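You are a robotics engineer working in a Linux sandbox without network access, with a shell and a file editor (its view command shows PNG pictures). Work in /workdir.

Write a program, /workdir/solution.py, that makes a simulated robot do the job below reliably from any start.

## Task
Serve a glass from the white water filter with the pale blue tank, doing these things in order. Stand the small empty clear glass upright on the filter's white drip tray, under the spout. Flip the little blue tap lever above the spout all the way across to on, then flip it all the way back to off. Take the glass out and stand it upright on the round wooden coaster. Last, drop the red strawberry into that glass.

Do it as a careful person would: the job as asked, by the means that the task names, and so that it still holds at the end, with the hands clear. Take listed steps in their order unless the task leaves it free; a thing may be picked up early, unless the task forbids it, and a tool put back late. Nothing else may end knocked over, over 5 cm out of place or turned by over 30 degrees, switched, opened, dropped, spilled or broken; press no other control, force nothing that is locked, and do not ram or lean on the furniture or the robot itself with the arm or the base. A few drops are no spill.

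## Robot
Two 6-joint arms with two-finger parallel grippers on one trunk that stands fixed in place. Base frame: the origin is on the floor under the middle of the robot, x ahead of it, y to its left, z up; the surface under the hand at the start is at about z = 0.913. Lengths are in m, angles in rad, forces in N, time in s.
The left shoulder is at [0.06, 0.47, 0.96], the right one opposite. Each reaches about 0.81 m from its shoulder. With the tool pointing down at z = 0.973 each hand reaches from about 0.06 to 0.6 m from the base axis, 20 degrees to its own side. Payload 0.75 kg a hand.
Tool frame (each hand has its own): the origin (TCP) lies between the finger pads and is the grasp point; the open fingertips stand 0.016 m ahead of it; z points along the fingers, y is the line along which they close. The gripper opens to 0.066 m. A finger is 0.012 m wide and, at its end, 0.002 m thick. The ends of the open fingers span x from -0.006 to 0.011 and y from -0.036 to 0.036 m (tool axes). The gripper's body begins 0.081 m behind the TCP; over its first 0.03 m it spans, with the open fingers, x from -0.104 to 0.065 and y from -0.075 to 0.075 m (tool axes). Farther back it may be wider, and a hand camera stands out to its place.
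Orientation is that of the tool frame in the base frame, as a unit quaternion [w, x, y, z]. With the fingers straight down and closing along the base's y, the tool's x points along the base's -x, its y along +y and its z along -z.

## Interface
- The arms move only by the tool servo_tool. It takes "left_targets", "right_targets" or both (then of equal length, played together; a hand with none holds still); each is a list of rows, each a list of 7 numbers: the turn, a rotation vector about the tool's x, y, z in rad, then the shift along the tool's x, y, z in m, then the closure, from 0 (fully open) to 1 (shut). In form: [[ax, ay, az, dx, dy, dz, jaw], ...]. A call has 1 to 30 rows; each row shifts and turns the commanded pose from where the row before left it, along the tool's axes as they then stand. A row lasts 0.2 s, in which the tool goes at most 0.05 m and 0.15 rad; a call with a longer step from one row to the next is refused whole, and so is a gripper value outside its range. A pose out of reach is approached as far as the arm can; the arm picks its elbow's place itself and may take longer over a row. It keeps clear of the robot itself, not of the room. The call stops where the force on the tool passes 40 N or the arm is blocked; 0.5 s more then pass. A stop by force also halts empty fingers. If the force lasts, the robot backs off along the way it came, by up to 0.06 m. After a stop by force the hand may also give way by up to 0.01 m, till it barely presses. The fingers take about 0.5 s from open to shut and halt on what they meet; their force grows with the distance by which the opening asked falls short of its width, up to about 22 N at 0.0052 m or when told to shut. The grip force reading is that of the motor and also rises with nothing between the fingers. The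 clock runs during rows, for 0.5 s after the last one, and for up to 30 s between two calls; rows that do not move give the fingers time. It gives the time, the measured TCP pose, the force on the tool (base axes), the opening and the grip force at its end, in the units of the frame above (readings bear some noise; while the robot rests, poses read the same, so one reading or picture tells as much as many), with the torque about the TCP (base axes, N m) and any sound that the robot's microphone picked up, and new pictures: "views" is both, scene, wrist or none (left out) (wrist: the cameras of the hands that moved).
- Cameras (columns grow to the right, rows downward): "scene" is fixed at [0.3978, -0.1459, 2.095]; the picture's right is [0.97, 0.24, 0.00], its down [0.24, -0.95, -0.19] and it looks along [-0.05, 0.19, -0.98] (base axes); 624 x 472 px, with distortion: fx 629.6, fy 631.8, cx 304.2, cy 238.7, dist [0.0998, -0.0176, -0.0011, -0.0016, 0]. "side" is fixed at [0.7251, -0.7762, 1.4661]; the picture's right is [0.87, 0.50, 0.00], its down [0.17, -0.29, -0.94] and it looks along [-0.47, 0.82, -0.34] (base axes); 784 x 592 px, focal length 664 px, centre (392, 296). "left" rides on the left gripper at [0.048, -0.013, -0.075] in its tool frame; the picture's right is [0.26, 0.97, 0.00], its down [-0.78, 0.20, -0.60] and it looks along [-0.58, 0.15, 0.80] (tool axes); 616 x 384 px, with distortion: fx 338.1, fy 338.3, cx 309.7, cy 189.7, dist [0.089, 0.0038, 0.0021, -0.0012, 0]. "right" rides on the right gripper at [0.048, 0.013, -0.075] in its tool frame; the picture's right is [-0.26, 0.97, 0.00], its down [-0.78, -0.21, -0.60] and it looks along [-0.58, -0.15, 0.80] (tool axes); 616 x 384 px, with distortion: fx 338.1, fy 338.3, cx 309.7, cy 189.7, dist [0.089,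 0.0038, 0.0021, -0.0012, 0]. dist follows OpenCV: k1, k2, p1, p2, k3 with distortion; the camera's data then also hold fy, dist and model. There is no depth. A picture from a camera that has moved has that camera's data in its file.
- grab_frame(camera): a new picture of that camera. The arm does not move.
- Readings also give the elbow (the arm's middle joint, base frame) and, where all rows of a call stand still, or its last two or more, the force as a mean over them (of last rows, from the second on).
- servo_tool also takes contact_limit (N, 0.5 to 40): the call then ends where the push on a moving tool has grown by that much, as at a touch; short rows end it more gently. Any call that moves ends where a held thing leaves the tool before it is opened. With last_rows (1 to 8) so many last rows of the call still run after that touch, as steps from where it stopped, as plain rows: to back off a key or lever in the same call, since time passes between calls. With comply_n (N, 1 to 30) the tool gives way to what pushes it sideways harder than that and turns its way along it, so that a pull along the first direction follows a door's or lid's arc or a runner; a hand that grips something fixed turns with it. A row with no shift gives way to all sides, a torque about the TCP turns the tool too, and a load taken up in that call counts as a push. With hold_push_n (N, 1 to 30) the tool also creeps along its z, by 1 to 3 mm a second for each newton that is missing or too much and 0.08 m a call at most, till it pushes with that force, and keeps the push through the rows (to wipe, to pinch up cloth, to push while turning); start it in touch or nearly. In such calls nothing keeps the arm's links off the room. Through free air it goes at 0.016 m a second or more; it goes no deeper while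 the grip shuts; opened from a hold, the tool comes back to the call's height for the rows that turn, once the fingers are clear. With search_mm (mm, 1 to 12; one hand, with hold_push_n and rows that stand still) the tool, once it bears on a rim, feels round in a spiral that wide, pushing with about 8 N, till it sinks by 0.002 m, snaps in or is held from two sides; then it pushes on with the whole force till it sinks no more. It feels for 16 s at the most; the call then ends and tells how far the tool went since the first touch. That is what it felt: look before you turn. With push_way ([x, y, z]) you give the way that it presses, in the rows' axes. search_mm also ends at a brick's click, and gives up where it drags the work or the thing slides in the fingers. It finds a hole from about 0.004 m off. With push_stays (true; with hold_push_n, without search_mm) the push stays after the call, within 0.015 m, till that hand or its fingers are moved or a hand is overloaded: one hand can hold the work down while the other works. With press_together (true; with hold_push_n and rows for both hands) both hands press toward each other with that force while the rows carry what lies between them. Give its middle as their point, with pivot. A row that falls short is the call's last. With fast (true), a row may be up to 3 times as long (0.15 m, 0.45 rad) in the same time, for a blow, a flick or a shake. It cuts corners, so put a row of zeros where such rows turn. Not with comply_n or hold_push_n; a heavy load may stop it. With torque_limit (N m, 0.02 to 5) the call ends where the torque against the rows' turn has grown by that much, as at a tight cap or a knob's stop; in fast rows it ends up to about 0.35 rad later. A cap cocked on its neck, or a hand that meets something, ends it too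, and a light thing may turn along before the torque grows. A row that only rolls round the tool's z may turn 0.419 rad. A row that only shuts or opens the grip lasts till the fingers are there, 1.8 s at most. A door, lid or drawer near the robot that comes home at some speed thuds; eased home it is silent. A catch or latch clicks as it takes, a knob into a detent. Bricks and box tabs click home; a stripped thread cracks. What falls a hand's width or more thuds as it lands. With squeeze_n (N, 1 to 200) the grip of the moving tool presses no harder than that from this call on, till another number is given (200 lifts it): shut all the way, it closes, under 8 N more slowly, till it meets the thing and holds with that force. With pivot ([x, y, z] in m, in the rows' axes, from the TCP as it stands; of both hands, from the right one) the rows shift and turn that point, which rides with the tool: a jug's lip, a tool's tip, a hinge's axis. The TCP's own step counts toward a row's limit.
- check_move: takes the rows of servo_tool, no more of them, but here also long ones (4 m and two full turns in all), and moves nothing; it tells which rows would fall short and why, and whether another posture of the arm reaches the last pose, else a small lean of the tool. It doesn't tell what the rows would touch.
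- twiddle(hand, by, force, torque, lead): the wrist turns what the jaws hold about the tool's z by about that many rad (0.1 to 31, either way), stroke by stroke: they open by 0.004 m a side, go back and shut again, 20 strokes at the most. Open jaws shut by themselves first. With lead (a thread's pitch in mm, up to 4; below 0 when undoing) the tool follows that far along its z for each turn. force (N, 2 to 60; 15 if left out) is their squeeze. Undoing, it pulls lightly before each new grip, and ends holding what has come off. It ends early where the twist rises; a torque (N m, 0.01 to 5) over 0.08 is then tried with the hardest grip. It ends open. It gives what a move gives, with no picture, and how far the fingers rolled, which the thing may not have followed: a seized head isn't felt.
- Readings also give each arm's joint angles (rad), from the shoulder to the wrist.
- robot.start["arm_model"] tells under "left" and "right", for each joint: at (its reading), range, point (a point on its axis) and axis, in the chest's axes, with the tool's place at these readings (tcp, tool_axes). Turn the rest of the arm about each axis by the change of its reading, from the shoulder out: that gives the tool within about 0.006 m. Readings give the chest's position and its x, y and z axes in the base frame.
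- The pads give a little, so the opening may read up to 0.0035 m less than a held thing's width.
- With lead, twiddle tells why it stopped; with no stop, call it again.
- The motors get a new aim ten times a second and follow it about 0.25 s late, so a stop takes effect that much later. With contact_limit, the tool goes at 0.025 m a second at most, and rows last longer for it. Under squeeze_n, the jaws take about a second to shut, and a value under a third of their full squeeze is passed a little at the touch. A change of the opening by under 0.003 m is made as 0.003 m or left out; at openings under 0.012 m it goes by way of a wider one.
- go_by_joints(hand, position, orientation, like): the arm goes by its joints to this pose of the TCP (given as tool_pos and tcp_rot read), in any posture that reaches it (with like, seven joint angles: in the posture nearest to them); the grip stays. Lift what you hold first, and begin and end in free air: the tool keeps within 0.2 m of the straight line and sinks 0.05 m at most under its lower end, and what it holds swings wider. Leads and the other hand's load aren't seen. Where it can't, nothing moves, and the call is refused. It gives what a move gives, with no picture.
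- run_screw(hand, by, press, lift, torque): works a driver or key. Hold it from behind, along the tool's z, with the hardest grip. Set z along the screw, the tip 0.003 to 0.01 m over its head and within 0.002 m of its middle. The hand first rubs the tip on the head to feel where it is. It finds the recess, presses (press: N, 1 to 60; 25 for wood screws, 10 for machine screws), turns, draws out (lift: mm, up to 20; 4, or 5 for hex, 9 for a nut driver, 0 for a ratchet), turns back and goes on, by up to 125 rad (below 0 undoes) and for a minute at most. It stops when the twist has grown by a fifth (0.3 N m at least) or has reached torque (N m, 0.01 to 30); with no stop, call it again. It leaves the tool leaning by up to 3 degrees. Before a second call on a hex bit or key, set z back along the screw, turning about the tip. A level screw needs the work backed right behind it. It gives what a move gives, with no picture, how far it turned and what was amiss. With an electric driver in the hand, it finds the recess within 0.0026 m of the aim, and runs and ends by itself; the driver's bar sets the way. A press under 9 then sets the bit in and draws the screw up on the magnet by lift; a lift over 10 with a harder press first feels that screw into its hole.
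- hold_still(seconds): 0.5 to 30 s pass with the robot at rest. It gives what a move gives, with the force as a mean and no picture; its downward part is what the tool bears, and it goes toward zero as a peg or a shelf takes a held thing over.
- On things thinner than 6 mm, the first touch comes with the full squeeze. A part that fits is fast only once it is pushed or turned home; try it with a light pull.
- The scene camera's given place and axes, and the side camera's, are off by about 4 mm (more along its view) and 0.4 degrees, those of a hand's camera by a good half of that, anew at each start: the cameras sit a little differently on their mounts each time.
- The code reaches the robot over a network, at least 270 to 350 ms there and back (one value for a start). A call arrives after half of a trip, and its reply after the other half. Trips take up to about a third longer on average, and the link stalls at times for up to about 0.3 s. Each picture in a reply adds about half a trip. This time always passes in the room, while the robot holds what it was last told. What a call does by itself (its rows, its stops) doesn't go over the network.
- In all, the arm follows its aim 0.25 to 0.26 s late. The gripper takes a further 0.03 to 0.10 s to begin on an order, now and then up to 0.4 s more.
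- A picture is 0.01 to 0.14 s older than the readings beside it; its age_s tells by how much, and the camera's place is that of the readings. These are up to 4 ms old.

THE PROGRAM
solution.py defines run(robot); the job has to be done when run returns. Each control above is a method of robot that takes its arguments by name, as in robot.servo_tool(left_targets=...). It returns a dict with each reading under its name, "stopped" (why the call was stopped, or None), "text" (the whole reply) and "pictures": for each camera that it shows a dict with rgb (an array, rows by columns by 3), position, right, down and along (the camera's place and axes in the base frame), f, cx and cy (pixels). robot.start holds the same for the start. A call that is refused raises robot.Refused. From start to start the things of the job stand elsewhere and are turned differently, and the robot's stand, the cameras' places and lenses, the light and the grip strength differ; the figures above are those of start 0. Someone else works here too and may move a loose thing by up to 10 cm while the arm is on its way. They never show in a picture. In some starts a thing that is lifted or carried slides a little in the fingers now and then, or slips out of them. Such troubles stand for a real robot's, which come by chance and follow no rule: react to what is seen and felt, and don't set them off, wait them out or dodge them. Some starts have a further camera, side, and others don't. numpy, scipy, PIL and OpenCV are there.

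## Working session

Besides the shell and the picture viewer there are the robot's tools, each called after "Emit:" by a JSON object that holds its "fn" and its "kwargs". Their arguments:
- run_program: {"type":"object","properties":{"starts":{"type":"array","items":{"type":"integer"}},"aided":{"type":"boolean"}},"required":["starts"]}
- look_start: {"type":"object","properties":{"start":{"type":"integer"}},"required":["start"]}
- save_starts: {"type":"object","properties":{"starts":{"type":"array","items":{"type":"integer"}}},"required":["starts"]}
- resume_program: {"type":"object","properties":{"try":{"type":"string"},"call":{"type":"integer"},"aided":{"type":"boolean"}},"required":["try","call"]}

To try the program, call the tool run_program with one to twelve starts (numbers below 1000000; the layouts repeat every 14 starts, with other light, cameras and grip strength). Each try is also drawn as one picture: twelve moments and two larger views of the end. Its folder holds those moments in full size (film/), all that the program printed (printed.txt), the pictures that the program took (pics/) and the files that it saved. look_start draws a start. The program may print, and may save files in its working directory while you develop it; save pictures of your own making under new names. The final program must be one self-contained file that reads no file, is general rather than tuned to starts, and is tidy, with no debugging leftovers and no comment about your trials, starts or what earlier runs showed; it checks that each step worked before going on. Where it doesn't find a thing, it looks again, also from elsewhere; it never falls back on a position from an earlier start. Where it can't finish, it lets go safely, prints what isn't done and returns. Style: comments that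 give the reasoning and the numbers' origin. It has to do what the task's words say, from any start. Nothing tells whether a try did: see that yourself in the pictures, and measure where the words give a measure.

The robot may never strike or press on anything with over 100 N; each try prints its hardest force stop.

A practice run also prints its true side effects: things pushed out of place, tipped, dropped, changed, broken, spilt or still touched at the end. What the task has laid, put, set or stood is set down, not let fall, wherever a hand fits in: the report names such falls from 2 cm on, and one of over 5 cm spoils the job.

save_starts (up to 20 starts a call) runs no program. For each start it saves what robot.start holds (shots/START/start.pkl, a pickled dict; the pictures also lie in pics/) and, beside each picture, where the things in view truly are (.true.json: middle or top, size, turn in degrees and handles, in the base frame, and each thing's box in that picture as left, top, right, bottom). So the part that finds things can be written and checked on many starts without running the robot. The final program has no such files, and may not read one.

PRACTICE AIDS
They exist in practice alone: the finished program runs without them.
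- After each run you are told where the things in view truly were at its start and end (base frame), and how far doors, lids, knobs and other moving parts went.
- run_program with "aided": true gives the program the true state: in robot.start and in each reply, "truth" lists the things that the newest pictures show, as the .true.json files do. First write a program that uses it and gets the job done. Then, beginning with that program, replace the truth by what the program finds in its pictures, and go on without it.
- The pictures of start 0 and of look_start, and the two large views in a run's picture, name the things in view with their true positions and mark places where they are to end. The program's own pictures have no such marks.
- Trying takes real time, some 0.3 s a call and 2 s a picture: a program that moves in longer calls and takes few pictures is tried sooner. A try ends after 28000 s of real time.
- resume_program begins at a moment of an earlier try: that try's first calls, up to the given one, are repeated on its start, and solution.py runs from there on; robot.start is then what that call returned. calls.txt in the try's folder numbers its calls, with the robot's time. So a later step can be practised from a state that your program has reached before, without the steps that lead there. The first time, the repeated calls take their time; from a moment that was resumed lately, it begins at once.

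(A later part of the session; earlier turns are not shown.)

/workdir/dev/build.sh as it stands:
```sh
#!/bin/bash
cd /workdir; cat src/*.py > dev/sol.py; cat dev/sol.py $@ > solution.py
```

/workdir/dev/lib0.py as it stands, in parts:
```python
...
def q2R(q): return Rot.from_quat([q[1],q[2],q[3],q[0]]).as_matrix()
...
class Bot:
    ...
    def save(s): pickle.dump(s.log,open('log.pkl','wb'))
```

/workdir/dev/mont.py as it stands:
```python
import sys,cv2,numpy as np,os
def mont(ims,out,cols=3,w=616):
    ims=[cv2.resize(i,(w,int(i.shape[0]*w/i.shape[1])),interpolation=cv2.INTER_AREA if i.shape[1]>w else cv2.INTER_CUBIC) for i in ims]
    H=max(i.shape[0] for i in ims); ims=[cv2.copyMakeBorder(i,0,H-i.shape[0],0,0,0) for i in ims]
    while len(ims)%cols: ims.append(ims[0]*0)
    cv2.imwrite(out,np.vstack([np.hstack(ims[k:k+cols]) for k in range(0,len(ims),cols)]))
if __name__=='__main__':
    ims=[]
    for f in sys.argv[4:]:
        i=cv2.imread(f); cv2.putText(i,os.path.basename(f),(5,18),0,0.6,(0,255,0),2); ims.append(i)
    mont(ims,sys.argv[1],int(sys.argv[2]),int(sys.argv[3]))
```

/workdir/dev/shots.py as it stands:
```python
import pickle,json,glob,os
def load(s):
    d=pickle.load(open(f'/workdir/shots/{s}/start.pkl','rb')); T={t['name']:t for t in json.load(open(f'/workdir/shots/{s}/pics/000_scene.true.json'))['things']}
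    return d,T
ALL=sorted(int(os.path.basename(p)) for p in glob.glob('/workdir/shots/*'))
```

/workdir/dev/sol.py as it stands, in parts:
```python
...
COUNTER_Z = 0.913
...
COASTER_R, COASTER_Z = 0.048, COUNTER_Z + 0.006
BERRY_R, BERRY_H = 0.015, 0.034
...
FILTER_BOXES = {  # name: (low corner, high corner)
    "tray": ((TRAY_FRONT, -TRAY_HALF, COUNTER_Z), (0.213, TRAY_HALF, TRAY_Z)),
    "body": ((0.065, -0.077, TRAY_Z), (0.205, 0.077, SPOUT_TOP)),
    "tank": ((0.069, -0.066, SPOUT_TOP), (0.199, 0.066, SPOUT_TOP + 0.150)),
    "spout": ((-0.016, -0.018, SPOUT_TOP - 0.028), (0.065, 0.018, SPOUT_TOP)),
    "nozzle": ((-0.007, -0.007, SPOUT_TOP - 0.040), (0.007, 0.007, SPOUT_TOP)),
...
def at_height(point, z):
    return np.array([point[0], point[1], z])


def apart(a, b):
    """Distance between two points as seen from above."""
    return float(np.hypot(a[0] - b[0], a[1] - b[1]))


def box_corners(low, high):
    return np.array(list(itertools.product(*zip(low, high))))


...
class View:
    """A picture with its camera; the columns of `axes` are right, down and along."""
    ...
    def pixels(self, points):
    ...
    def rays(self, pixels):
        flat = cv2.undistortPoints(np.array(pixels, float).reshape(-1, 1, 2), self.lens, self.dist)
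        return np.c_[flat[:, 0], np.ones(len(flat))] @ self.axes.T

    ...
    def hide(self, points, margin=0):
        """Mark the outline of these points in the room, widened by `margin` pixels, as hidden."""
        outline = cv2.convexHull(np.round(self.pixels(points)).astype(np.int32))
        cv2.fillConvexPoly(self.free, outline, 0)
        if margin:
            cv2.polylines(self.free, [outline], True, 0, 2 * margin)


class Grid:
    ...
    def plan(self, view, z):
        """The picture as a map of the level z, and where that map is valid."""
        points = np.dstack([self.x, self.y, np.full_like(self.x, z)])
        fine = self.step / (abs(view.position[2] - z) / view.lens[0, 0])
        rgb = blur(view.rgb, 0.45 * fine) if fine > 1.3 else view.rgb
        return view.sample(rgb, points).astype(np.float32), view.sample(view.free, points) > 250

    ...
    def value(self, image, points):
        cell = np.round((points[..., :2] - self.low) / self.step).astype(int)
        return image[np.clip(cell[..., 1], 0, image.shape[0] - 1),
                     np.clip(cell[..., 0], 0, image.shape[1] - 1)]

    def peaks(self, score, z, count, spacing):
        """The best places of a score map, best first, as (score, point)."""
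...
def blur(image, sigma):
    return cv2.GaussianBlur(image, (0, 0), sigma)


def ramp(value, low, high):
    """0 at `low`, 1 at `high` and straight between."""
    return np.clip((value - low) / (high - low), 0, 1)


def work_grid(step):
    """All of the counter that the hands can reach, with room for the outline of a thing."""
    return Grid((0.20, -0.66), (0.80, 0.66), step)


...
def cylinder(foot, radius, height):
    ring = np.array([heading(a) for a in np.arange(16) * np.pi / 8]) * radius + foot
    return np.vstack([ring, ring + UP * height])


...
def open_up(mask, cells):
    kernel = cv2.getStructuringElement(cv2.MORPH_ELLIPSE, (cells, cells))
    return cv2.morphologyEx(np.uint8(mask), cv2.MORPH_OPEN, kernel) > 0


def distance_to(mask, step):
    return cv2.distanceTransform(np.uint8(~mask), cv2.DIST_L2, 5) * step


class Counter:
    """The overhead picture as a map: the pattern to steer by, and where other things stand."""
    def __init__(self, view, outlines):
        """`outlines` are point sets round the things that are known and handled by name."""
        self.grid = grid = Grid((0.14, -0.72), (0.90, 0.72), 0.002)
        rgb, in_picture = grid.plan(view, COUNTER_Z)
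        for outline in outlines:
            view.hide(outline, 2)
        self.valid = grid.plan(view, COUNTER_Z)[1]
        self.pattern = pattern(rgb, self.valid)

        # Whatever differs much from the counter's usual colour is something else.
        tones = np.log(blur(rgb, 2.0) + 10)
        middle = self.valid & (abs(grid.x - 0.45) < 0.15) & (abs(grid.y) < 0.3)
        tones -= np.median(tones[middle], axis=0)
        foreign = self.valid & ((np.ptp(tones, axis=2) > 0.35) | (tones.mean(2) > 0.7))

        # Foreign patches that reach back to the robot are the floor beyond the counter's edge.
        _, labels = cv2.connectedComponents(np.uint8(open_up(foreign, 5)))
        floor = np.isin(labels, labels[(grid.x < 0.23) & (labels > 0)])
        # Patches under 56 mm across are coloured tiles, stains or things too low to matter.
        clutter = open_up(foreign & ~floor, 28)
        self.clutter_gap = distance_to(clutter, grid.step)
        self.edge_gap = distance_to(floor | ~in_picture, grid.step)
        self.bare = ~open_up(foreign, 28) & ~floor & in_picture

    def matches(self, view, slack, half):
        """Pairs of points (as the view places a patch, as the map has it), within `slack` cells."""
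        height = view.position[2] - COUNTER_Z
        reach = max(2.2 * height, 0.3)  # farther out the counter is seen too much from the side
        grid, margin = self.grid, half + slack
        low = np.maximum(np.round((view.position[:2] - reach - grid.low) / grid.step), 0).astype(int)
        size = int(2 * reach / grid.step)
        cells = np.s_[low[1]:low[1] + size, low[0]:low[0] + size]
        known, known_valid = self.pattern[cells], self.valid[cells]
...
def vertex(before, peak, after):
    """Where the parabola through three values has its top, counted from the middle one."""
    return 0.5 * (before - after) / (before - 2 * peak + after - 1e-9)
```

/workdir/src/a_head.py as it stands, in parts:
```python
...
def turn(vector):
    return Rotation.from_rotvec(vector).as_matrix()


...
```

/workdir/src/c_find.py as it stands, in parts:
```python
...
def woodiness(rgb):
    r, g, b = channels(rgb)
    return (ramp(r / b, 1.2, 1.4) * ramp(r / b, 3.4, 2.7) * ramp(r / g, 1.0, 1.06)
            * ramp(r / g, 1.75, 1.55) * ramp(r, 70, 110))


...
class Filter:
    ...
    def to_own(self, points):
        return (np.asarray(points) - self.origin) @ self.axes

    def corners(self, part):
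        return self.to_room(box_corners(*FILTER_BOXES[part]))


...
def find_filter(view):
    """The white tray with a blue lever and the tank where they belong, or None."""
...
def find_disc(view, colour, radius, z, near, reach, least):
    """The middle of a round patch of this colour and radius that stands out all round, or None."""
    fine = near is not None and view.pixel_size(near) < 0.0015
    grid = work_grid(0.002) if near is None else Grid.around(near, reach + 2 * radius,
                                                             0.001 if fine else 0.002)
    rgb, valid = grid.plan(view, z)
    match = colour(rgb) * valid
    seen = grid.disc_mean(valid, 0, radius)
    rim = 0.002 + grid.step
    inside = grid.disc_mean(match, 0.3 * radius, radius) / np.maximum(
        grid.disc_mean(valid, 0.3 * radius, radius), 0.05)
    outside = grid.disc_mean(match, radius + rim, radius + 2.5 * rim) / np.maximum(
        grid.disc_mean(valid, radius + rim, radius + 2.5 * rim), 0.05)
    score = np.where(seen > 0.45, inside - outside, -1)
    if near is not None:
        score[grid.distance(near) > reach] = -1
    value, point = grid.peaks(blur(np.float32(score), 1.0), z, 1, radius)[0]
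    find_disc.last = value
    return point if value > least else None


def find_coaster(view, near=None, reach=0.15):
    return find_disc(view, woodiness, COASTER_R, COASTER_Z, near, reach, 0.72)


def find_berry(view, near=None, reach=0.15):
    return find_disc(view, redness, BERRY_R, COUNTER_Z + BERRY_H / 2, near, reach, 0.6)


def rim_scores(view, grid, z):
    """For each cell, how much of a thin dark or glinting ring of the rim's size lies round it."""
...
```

View /workdir/pics/a.png

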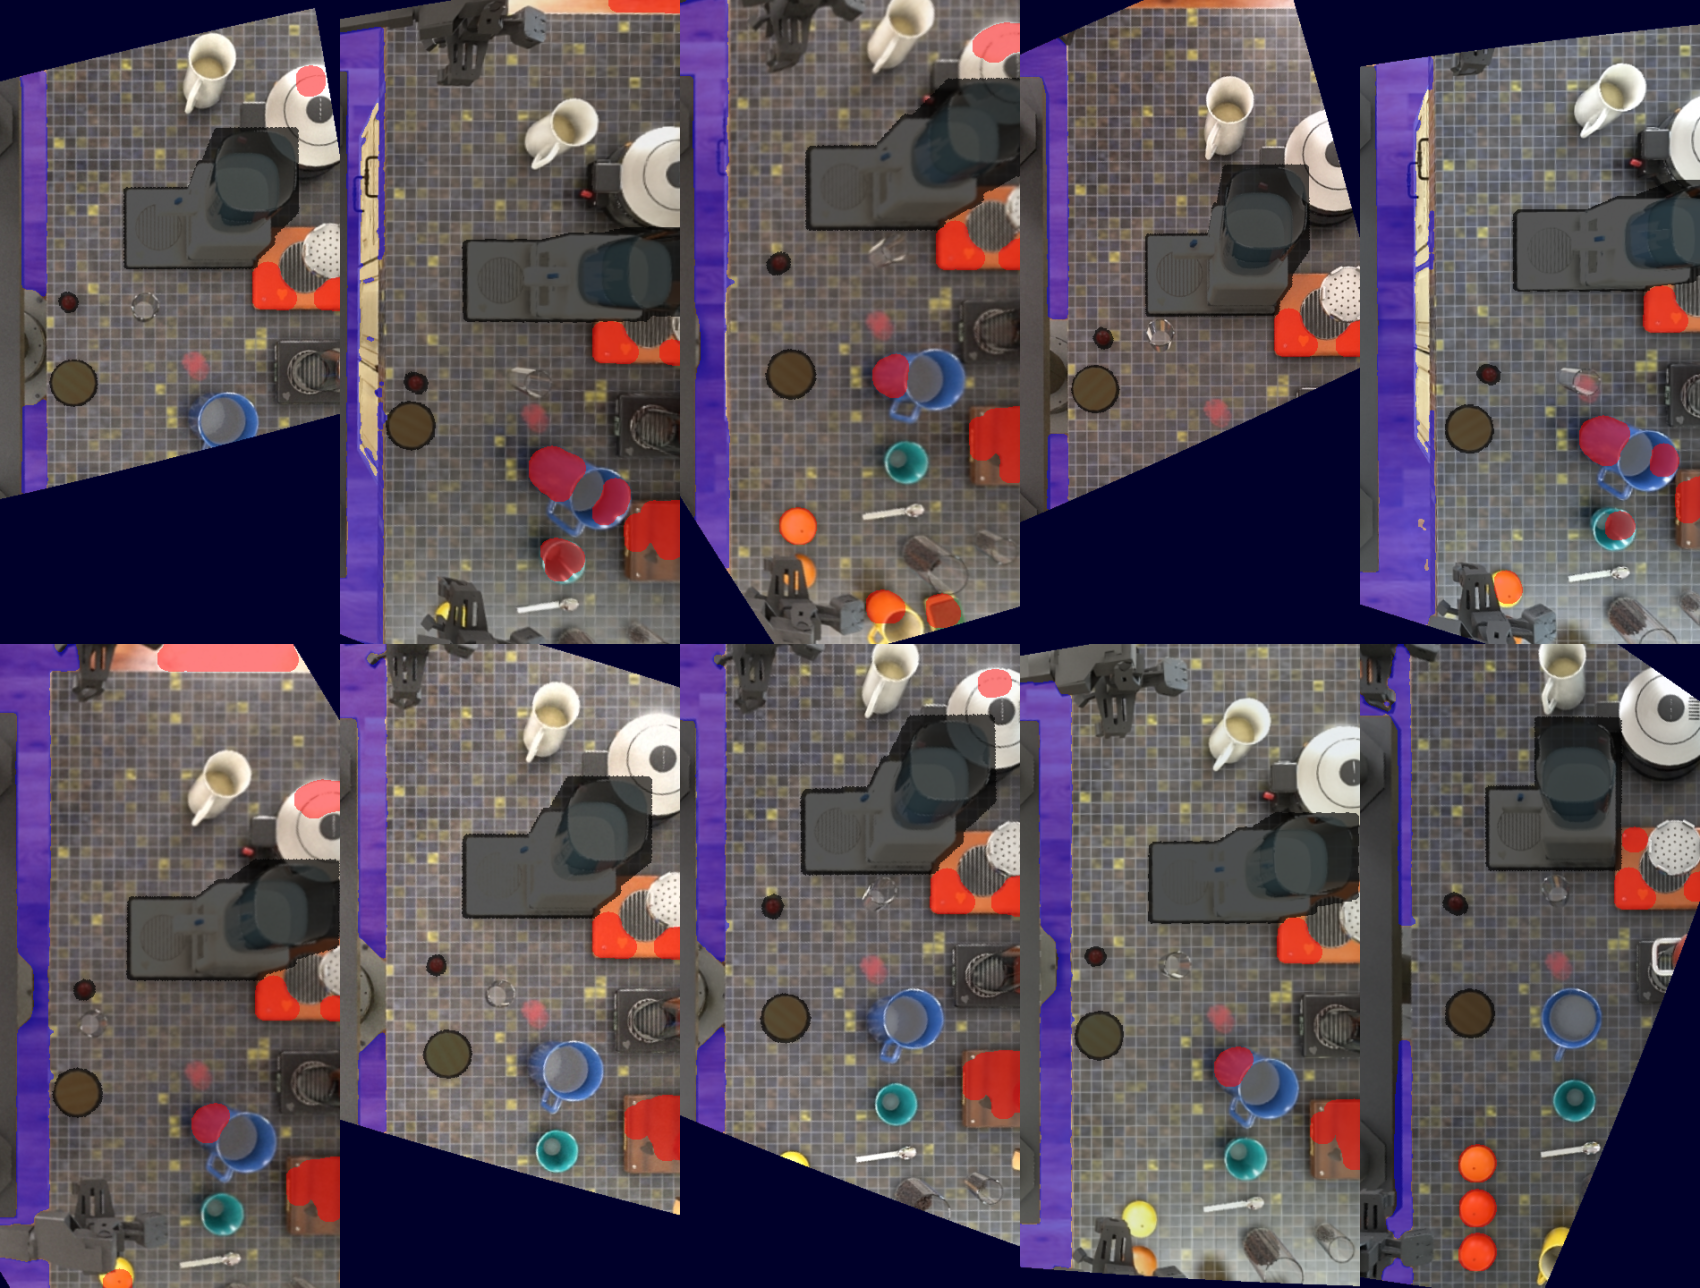

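```bash
cd /workdir; python3 - <<'E'
p='src/d_counter.py'; s=open(p).read()
a=s.index("        # Whatever differs much"); b=s.index("    def matches")
s=s[:a]+'''        # Whatever differs much from the counter's colour round about is something else.
        smooth = np.uint8(blur(rgb, 1.5))
        usual = smooth.copy()
        middle = self.valid & (abs(grid.x - 0.45) < 0.15) & (abs(grid.y) < 0.3)
        usual[~self.valid | (abs(grid.x - 0.47) > 0.2)] = np.median(smooth[middle], axis=0)
        tones = np.log(smooth + 10.0) - np.log(cv2.medianBlur(usual, 121) + 10.0)
        foreign = open_up(self.valid & ((np.ptp(tones, axis=2) > 0.35) | (tones.mean(2) > 0.35)), 4)

        # Patches that reach back to the robot are the floor beyond the counter's edge.  The others
        # are filled in, for jugs and cups show as rings.  What is under 56 mm across is a coloured
        # tile, a stain or too low to matter.
        floor, clutter = np.zeros((2, *foreign.shape), np.uint8)
        for outline in cv2.findContours(np.uint8(foreign), cv2.RETR_EXTERNAL,
                                        cv2.CHAIN_APPROX_SIMPLE)[0]:
            if grid.low[0] + outline[..., 0].min() * grid.step < 0.23:
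                cv2.fillPoly(floor, [outline], 1)
            elif cv2.contourArea(outline) * grid.step ** 2 < 0.02:
                cv2.fillConvexPoly(clutter, cv2.convexHull(outline), 1)
            else:
                cv2.fillPoly(clutter, [outline], 1)
        self.clutter_gap = distance_to(open_up(clutter, 28), grid.step)
        self.edge_gap = distance_to((floor > 0) | ~in_picture, grid.step)

'''+s[b:]
open(p,'w').write(s)
p='src/c_find.py'; s=open(p).read()
s=s.replace("ramp(r / g, 1.0, 1.06)","ramp(r / g, 0.96, 1.0)")
s=s.replace("0.3 * radius, radius)","0.5 * radius, radius)")
s=s.replace("""    value, point = grid.peaks(blur(np.float32(score), 1.0), z, 1, radius)[0]
    find_disc.last = value
""","""    value, point = grid.peaks(blur(np.float32(score), 1.0), z, 1, radius)[0]
    find_disc.last = grid.peaks(blur(np.float32(score), 1.0), z, 2, 2*radius)
""").replace("near, reach, 0.72)","near, reach, 0.6)").replace("near, reach, 0.6)\n\n\ndef rim","near, reach, 0.45)\n\n\ndef rim")
open(p,'w').write(s)
E
cat > dev/t_scene.py <<'E'
from sol import *
from shots import *
from mont import mont
np.set_printoptions(suppress=True,linewidth=200,precision=1)
E=[];ims=[];ranks=[];sc=[]
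for s in ALL:
    d,T=load(s); v=View(d['pictures']['scene'])
    f=find_filter(v); c=find_coaster(v); s1=find_disc.last; b=find_berry(v); s2=find_disc.last; sc.append((s1[0][0],s1[1][0],s2[0][0],s2[1][0]))
    if s2[1][0]>.4 or s1[1][0]>.5: print(s,'second',np.array(sc[-1])*100,f.to_own(s1[1][1])*100,f.to_own(s2[1][1])*100)
    if f is None or c is None or b is None: print(s,'miss',f,c,b,s1); continue
    hands=[box_corners((0.0,y-.09,1.15),(.43,y+.09,1.4)) for y in (-.47,.47)]
    C=Counter(v,hands+[f.corners(k) for k in FILTER_BOXES]+[cylinder(at_height(c,COUNTER_Z),COASTER_R,.006),cylinder(at_height(b,COUNTER_Z),BERRY_R,BERRY_H)])
    v=View(d['pictures']['scene'])
    for h in hands: v.hide(h)
    g=work_grid(0.0015); S=rim_scores(v,g,.998); P=np.dstack([g.x,g.y]); own=f.to_own(np.dstack([g.x,g.y,g.x*0]))
    ok=(g.value(C.clutter_gap,P)>.02)&(g.value(C.edge_gap,P)>.025)&(g.x>.25)&(g.x<.72)&~((abs(own[...,1])<.105)&(own[...,0]>-.095)&(own[...,0]<.24))
    pk=g.peaks(S*ok,.998,6,.03)
    e=lambda p,n,k='centre': (p[:2]-T[n][k][:2])*1e3
    rank=[i for i,(_,p) in enumerate(pk) if apart(p,T['juice glass']['centre'])<.025]
    ef=e(f.origin,'water filter stand','top'); E.append(np.r_[e(c,'coaster')-ef,e(b,'strawberry')-ef]); ranks.append(rank[0] if rank else 9)
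    if ranks[-1]>0: print(s,rank,[(round(x*100),(f.to_own(p)[:2]*100).round()) for x,p in pk[:4]])
    if s in (0,4,7,10,12,13,19,21,28,35):
        im=C.grid.plan(v,COUNTER_Z)[0].astype(np.uint8)[...,::-1].copy(); im[C.clutter_gap==0]=im[C.clutter_gap==0]//2+np.uint8([0,0,127]); im[C.edge_gap==0]=im[C.edge_gap==0]//2+np.uint8([127,0,0]); im[~C.valid]//=3; ims.append(im[::-1].copy())
E=np.array(E); print(E.mean(0),E.std(0),abs(E-E.mean(0)).max(0),np.bincount(ranks),np.min(sc,0)*100,np.max(sc,0)*100); mont(ims,'pics/a.png',10,180)
E
dev/build.sh; python3 dev/t_scene.py
cat > dev/fing.py <<'E'
from sol import *
from shots import *
ims=[]
for h in ('left','right'):
    A=[load(s)[0]['pictures'][h]['rgb'] for s in ALL]
    G=[np.hypot(*[cv2.Sobel(np.log(blur(a.mean(2).astype(np.float32),.8)+10),-1,*k) for k in ((1,0),(0,1))]) for a in A]
    m=np.clip(np.mean(np.minimum(G,1),0)*400,0,255).astype(np.uint8); ims.append(np.hstack([cv2.cvtColor(m,8),np.mean(A,0).astype(np.uint8)[...,::-1],np.dstack([np.clip(G[k]*200,0,255) for k in (0,14,28)]).astype(np.uint8)]))
cv2.imwrite('pics/b.png',np.vstack(ims))
E
python3 dev/fing.py
```

```text
0 second [85.9 41.4 78.6 41.8] [-29.6 -53.6  91.9] [  7.9 -30.2  93. ]
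1 second [94.9 60.6 83.3 46.1] [-10.6 -75.6  91.9] [18.6 19.3 93. ]
2 second [84.6 48.1 83.9 57.5] [-29.9  32.8  91.9] [18.5 18.9 93. ]
4 second [76.6 44.8 86.7 68.7] [-29.4  32.6  91.9] [18.8 18.9 93. ]
5 second [91.  72.2 72.6 57.1] [-10.7 -75.4  91.9] [18.6 19.  93. ]
6 second [92.1 73.3 86.1 45.3] [14.8 33.3 91.9] [  7.6 -29.6  93. ]
7 second [72.8 61.3 69.  50.5] [-10.7 -75.2  91.9] [  7.5 -30.   93. ]
7 [1] [(31, array([-13., -71.])), (29, array([  8., -15.])), (27, array([ 12., -77.])), (27, array([  8., -59.]))]
8 second [90.3 38.8 69.1 49.1] [15.2 37.2 91.9] [  7.2 -30.1  93. ]
9 second [84.5 49.2 88.5 47.1] [14.6 33.3 91.9] [18.4 18.5 93. ]
10 second [87.3 43.4 75.5 44.2] [ 23.7 -27.3  91.9] [  7.9 -30.2  93. ]
12 second [95.  48.7 76.  45.9] [-10.9 -75.5  91.9] [18.8 19.4 93. ]
13 second [77.6 42.9 78.1 51.5] [14.3 36.4 91.9] [18.5 19.2 93. ]
13 [1] [(27, array([15., 15.])), (26, array([-17., -19.])), (24, array([18., 20.])), (23, array([ 12., -69.]))]
14 second [81.6 50.2 70.9 40. ] [ -9.3 -74.4  91.9] [  7.6 -29.8  93. ]
15 second [93.3 67.9 63.5 23. ] [-10.3 -75.1  91.9] [19.  19.8 93. ]
16 second [86.5 46.9 85.4 57.6] [-30.1  49.9  91.9] [18.6 18.8 93. ]
17 second [90.9 52.  84.5 39.7] [-11.1 -74.6  91.9] [17.9 18.  93. ]
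18 second [82.9 41.5 86.3 65. ] [-31.  -15.9  91.9] [18.8 19.1 93. ]
19 second [83.5 50.3 68.9 38.4] [-29.3  31.4  91.9] [  7.7 -30.   93. ]
20 second [86.7 37.7 80.2 74.5] [17.3 35.6 91.9] [18.8 18.8 93. ]
21 second [89.8 52.6 79.2 36.7] [-28.9  21.5  91.9] [  7.5 -30.1  93. ]
21 [2] [(38, array([ 18., -81.])), (37, array([  8., -59.])), (35, array([  8., -15.])), (32, array([ 14., -77.]))]
24 second [87.5 38.5 74.8 43.3] [14.6 35.2 91.9] [18.8 19.2 93. ]
25 second [93.8 59.2 82.5 41.5] [-10.4 -75.8  91.9] [18.2 18.3 93. ]
26 second [93.2 38.9 79.7 53.4] [-28.5 -29.4  91.9] [18.7 19.4 93. ]
27 second [79.3 68.4 85.9 51.8] [14.7 33.7 91.9] [  7.6 -29.6  93. ]
28 second [82.5 52.6 74.9 40.8] [-10.7 -74.6  91.9] [18.5 19.3 93. ]
30 second [90.7 45.2 86.5 58.2] [-29.8  35.6  91.9] [18.5 18.7 93. ]
31 second [78.4 40.5 84.9 49.6] [15.2 34.6 91.9] [18.5 18.6 93. ]
33 second [90.4 46.7 82.2 48.1] [-29.8 -81.   91.9] [18.6 19.2 93. ]
34 second [95.5 49.3 80.7 43.2] [-30.2 -10.2  91.9] [18.3 18.2 93. ]
36 second [88.  46.6 75.4 58.2] [-31.  -14.2  91.9] [18.6 19.  93. ]
37 second [89.1 37.8 77.4 43.2] [14.4 35.1 91.9] [18.3 18.3 93. ]
38 second [87.1 36.7 80.5 62.9] [-30.7 -17.3  91.9] [18.7 19.1 93. ]
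39 second [93.5 56.  78.4 45.2] [-11.1 -75.6  91.9] [  7.2 -29.1  93. ]
40 second [83.9 42.7 89.5 72. ] [-28.7 -29.8  91.9] [18.6 18.9 93. ]
41 second [84.8 46.7 89.2 50.1] [-29.5  37.3  91.9] [  7.5 -29.6  93. ]
42 second [84.2 46.6 72.1 42.4] [ -9.3 -74.5  91.9] [  7.7 -29.9  93. ]
44 second [92.3 48.2 79.7 53.7] [-30.2  49.4  91.9] [18.6 18.9 93. ]
45 second [79.2 49.1 83.9 47.7] [13.7 34.4 91.9] [18.3 18.6 93. ]
46 second [88.  51.3 74.1 50.1] [-30.  -66.2  91.9] [18.5 19.2 93. ]
47 second [95.  50.5 83.4 45.8] [-29.1 -76.9  91.9] [18.4 19.1 93. ]
48 second [80.6 40.3 77.6 48.8] [13.  35.6 91.9] [  7.7 -29.8  93. ]
50 second [91.9 37.8 77.  51. ] [-30.   39.3  91.9] [18.8 19.  93. ]
52 second [88.6 35.7 78.  52.2] [-29.3  48.9  91.9] [18.7 18.7 93. ]
53 second [83.3 58.4 88.2 55. ] [14.2 34.3 91.9] [  7.6 -29.7  93. ]
55 second [82.5 35.8 80.9 46.3] [14.3 38.5 91.9] [  7.6 -30.1  93. ]
56 second [83.4 43.2 79.5 46.5] [-30.   39.6  91.9] [  7.5 -29.5  93. ]
[-2.4  0.1 -2.5  0.2] [1.6 1.7 0.9 1.4] [4.1 6.7 2.5 6.6] [57  2  1] [70.3 34.5 61.5 20.5] [95.5 73.3 89.5 74.5]
```

View /workdir/pics/a.png

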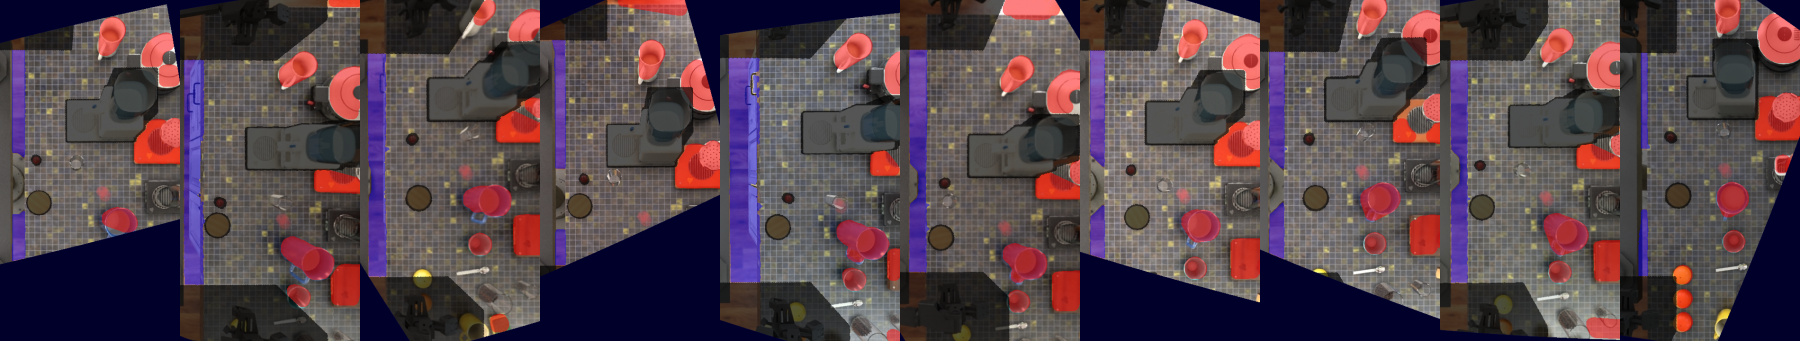

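View /workdir/pics/b.png

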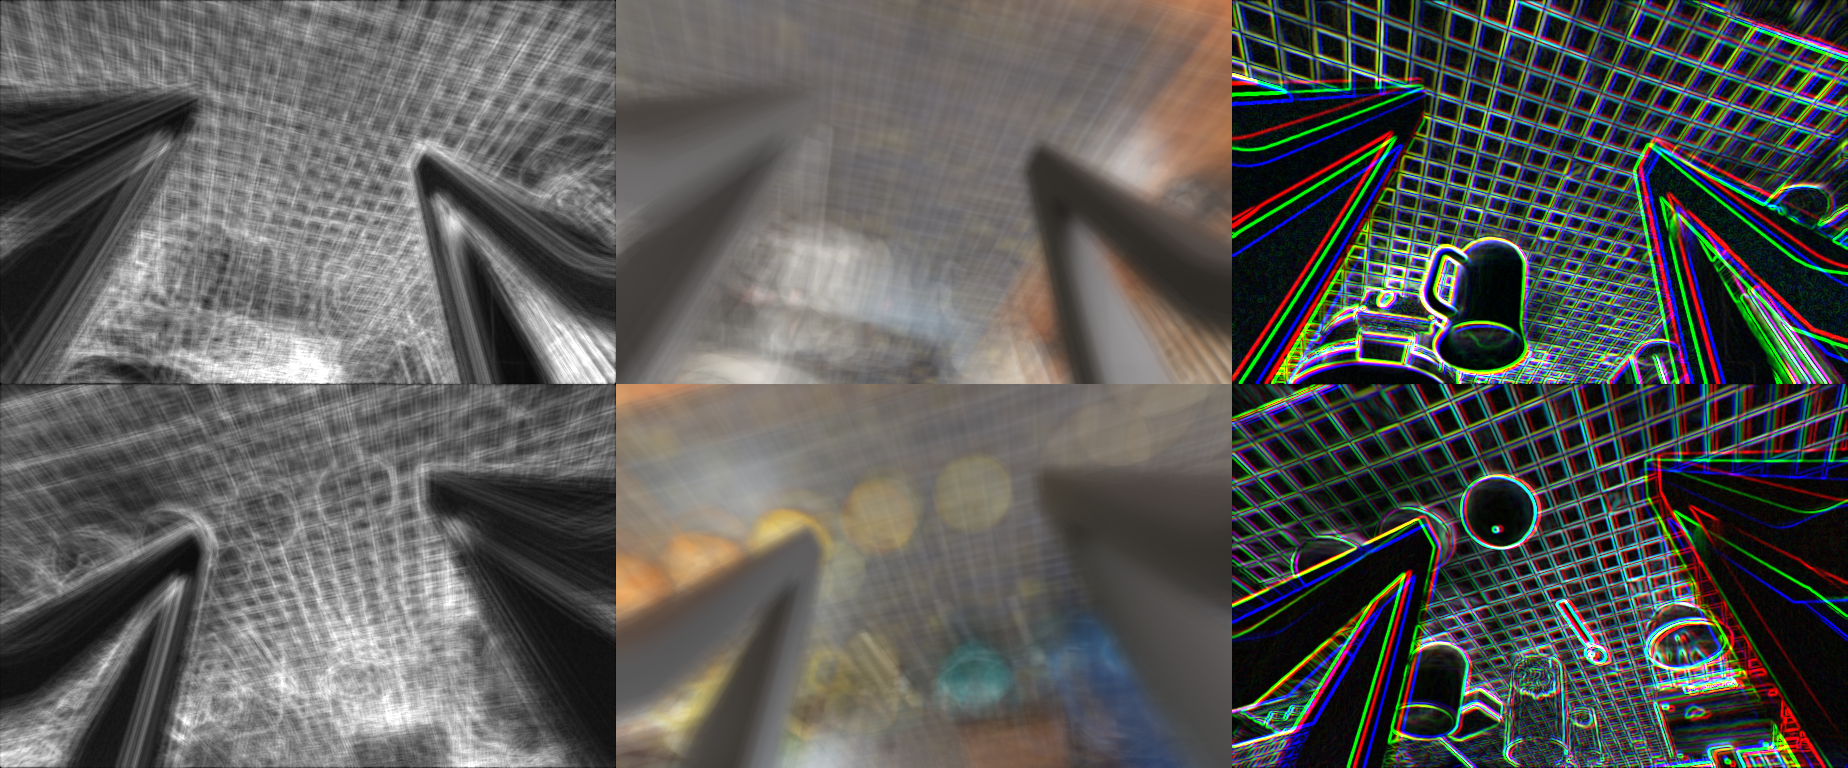

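```bash
cd /workdir; cat > dev/fing2.py <<'E'
from sol import *
from shots import *
from lib0 import q2R
from mont import mont
np.set_printoptions(suppress=True,linewidth=200,precision=4)
def toolview(d,h):
    v=View(d['pictures'][h]); R=q2R(d[h+'_tcp_rot']); p=np.array(d[h+'_tool_pos']); v.position=R.T@(v.position-p); v.axes=R.T@v.axes; return v
V=[(s,h,toolview(load(s)[0],h)) for s in ALL for h in('left','right')]
print(np.mean([v.position for s,h,v in V if h=='left'],0),np.std([v.position for s,h,v in V if h=='left'],0),np.mean([v.axes for s,h,v in V if h=='left'],0))
v=V[0][2]; M=np.array([1,-1,1])
# edges as pixel pairs (left finger, right finger) of start 0, left camera
L=[[(199,92),(5,103)],[(199,94),(199,123)],[(199,125),(25,378)],[(170,145),(5,262)],[(170,145),(5,368)]]
Rr=[[(432,150),(612,260)],[(429,151),(416,176)],[(416,178),(451,380)],[(444,206),(590,378)],[(444,206),(488,380)]]
E=[]
for l,r in zip(L,Rr):
    a=v.rays(r); n=np.cross(a[0],a[1]); b=v.rays(l)*M; o=v.position*M   # mirror the left finger onto +y
    t=((v.position-o)@n)/(b@n); E.append(o+b*t[:,None])
E=np.array(E); print(E)
big=cv2.resize(v.rgb[...,::-1],None,fx=2,fy=2); big=cv2.convertScaleAbs(big,alpha=2)
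for e in E:
    for m in (1,M):
        p=(v.pixels(np.linspace(e[0],e[1],20)*m)*2+.5).astype(int); cv2.polylines(big,[p],False,(0,0,255),1)
cv2.imwrite('pics/a.png',big); np.save('dev/E0.npy',E)
E
python3 dev/fing2.py
```

```text
[ 0.0477 -0.0127 -0.0754] [0.0004 0.0003 0.0002] [[ 0.2558 -0.7759 -0.5767]
 [ 0.9667  0.2054  0.1525]
 [ 0.0001 -0.5965  0.8026]]
[[[ 0.0113  0.0311  0.0063]
  [ 0.005   0.0634 -0.0079]]

 [[ 0.0105  0.0312  0.0069]
  [ 0.0038  0.0303  0.0048]]

 [[ 0.0029  0.0304  0.0053]
  [-0.0409  0.0503 -0.0376]]

 [[ 0.0046  0.033  -0.0092]
  [ 0.0056  0.0408 -0.0445]]

 [[ 0.0049  0.0328 -0.0097]
  [-0.0211  0.0455 -0.0447]]]
```

View /workdir/pics/a.png

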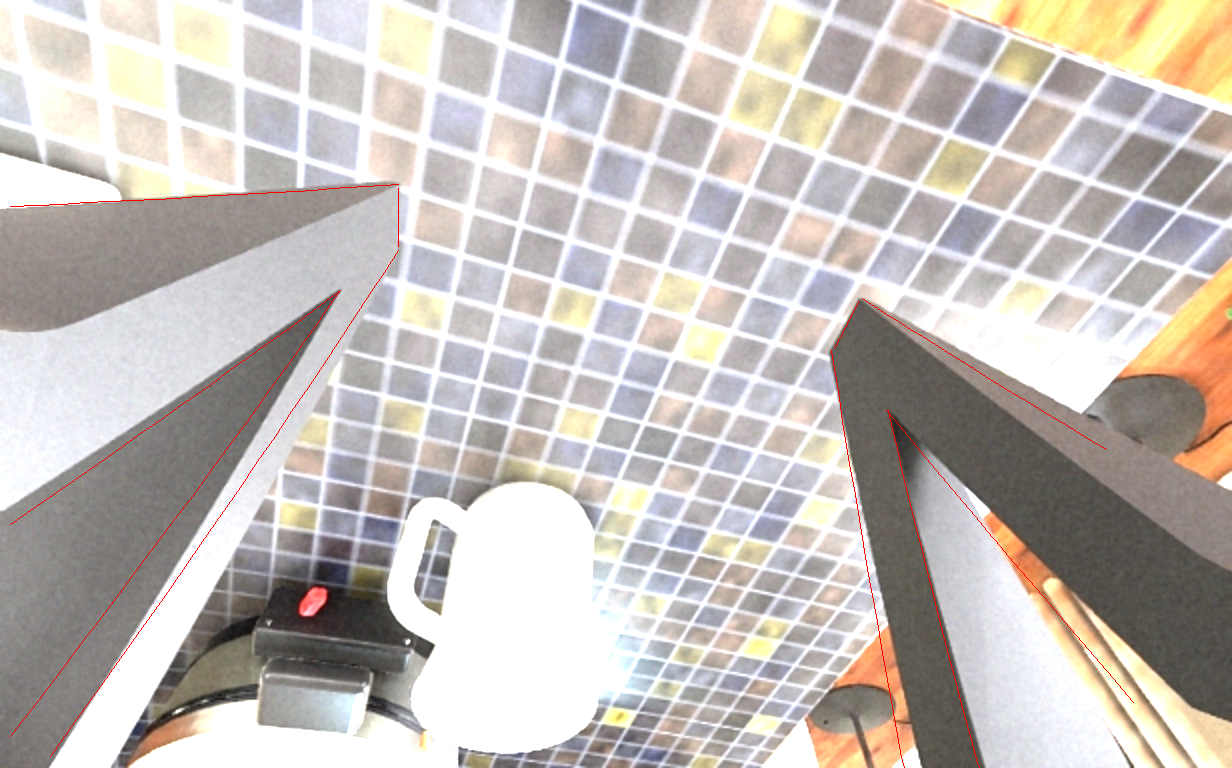

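```bash
cd /workdir; cat > dev/fing3.py <<'E'
exec(open('/workdir/dev/fing2.py').read().split("print(np.mean")[0])
import copy
from scipy.sparse import lil_matrix
v=V[0][2]; M=np.array([1,-1,1])
L=np.array([[(390,184),(10,206)],[(399,188),(399,243)],[(395,253),(60,745)],[(335,294),(10,504)],[(335,298),(10,750)],[(390,188),(90,317)]])/2-.25
Rr=np.array([[(868,302),(1220,481)],[(859,302),(833,348)],[(832,358),(899,755)],[(895,416),(1190,701)],[(891,418),(975,757)],[(868,303),(1180,545)]])/2-.25
Y=np.array([[.034,.06],[.033,.033],[.033,.045],[.034,.042],[.034,.045],[.033,.042]])
def lift(P,sg):
    r=v.rays(P.reshape(-1,2)); return (v.position+r*((sg*Y.ravel()-v.position[1])/r[:,1])[:,None]).reshape(-1,2,3)
E2=np.concatenate([lift(L,-1),lift(Rr,1)])  # for the left camera
def grads(v):
    g=np.log(blur(v.rgb.astype(np.float32),1.0)+10).mean(2); return np.dstack([cv2.Sobel(g,-1,1,0),cv2.Sobel(g,-1,0,1)])/8
T=np.linspace(0,1,24)[:,None,None]
def pts(E): return (E[:,0]*(1-T)+E[:,1]*T).transpose(1,0,2)
def mv(v,x):
    w=copy.copy(v); w.position=v.position+x[:3]; w.axes=turn(x[3:])@v.axes; return w
def normals(uv):
    d=uv[:,-1]-uv[:,0]; d/=np.linalg.norm(d,axis=1)[:,None]; return d[:,::-1]*[1,-1]
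def samp(G,uv): return cv2.remap(G,np.float32(uv[...,0]),np.float32(uv[...,1]),cv2.INTER_LINEAR)
def coarse(v,G,E):
    P=pts(E); n=normals(v.pixels(P)); o=np.mgrid[-10:10.1:1,-8:8.1:.8,-10:10.1:1].reshape(3,-1).T*1e-3
    Gb=blur(G,1.2); uv=v.pixels(P[:,::2].reshape(-1,3)[None]-o[:,None]); g=samp(Gb,uv).reshape(len(o),len(E),-1,2)
    s=np.tanh(abs(np.einsum('oeki,ei->oek',g,n).mean(2))/.02).sum(1); return np.r_[o[s.argmax()],0,0,0],s.max()
def measure(v,G,E,w):
    uv=v.pixels(pts(E)); n=normals(uv); k=np.arange(-w,w+.1,.5); out=[]
    for e in range(len(E)):
        for part in np.split(np.arange(24),3):
            q=uv[e,part]; g=abs((samp(G,q[:,None]+k[None,:,None]*n[e])@n[e]).mean(0)); i=g.argmax()
            if 0<i<len(k)-1 and g[i]>.012: out.append((e,*(q[4]+n[e]*(k[i]+.5*vertex(*g[i-1:i+2])))))
    return np.array(out)
Gs=[grads(v) for _,_,v in V]; X=[]; OB=[]
for (s,h,v),G in zip(V,Gs):
    E=E2*(M if h=='right' else 1); x,sc=coarse(v,G,E); X.append(x); OB.append(measure(mv(v,x),G,E,4))
X=np.array(X); E=E2[6:].copy(); E0=E.copy()
def full(E,h): return np.concatenate([E*M,E])*(M if h=='right' else 1)
def resid(E,v,h,x,ob):
    w=mv(v,x); F=full(E,h)[ob[:,0].astype(int)]-w.position; n=np.cross(F[:,0],F[:,1]); n/=np.linalg.norm(n,axis=1)[:,None]; r=w.rays(ob[:,1:]); return (n*r).sum(1)*338
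for it in range(3):
    def f(z):
        E=z[:36].reshape(6,2,3); X=z[36:].reshape(-1,6)
        return np.concatenate([np.r_[resid(E,v,h,x,ob)/.5,x[:3]/.004,x[3:]/.005] for (s,h,v),x,ob in zip(V,X,OB)]+[(E-E0).ravel()/.004])
    n=[len(o)+6 for o in OB]; S=lil_matrix((sum(n)+36,36+6*len(V))); S[:,:36]=1; a=0
    for i,k in enumerate(n): S[a:a+k,36+6*i:42+6*i]=1; a+=k
    r=least_squares(f,np.r_[E.ravel(),X.ravel()],jac_sparsity=S,loss='soft_l1',x_scale=.002,max_nfev=25); E=r.x[:36].reshape(6,2,3); X=r.x[36:].reshape(-1,6)
    print(it,np.median(abs(r.fun))*.5,X.mean(0),X.std(0))
    OB=[measure(mv(v,x),G,full(E,h),3) for (s,h,v),G,x in zip(V,Gs,X)]
    if it<2:
        for i,((s,h,v),G) in enumerate(zip(V,Gs)):
            x,sc=coarse(v,G,full(E,h))
            if np.linalg.norm(x[:3]-X[i,:3])>.003: X[i]=x; OB[i]=measure(mv(v,x),G,full(E,h),3); print('redo',s,h,end=';')
print(E); print(abs(X).max(0)); print([len(o) for o in OB]); np.savez('dev/fing.npz',E=E,X=X)
E
time python3 dev/fing3.py
```

```text
0 0.15885181972749352 [-0.0001 -0.     -0.0003 -0.0001 -0.     -0.001 ] [0.0021 0.0016 0.0021 0.003  0.0025 0.0026]
1 0.14781727166845815 [-0.0001  0.     -0.0001 -0.0001 -0.     -0.0006] [0.002  0.0016 0.0021 0.0029 0.0026 0.0027]
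2 0.15529738285777817 [-0.0001  0.0001 -0.0001  0.0001 -0.     -0.0004] [0.002  0.0016 0.0021 0.0029 0.0026 0.0027]
[[[ 0.0099  0.0356  0.0104]
  [ 0.017   0.0493 -0.0233]]

 [[ 0.0089  0.0319  0.0128]
  [ 0.0007  0.0316  0.0123]]

 [[ 0.0005  0.0309  0.0073]
  [-0.0325  0.0477 -0.0297]]

 [[ 0.0048  0.0341 -0.0097]
  [ 0.0117  0.0379 -0.0456]]

 [[ 0.002   0.0342 -0.0087]
  [-0.0091  0.0371 -0.0396]]

 [[ 0.0104  0.033   0.0078]
  [ 0.019   0.0377 -0.037 ]]]
[0.0059 0.0048 0.0058 0.0079 0.0082 0.0076]
[31, 33, 32, 34, 33, 34, 35, 34, 33, 32, 35, 31, 33, 31, 32, 29, 34, 34, 33, 32, 33, 32, 33, 32, 32, 32, 34, 33, 32, 34, 34, 33, 33, 31, 34, 34, 35, 32, 32, 32, 34, 31, 34, 32, 31, 33, 33, 34, 33, 33, 35, 34, 34, 34, 33, 34, 32, 32, 33, 31, 34, 33, 32, 30, 33, 31, 33, 32, 33, 29, 34, 34, 33, 34, 33, 32, 34, 32, 34, 32, 33, 33, 33, 34, 34, 33, 33, 33, 33, 32, 34, 34, 34, 33, 34, 32, 32, 33, 34, 32, 33, 33, 34, 33, 33, 32, 34, 33, 33, 31, 32, 33, 31, 34, 34, 31, 34, 31, 35, 32]
real	0m52.201s
user	0m48.968s
sys	0m4.840s
```

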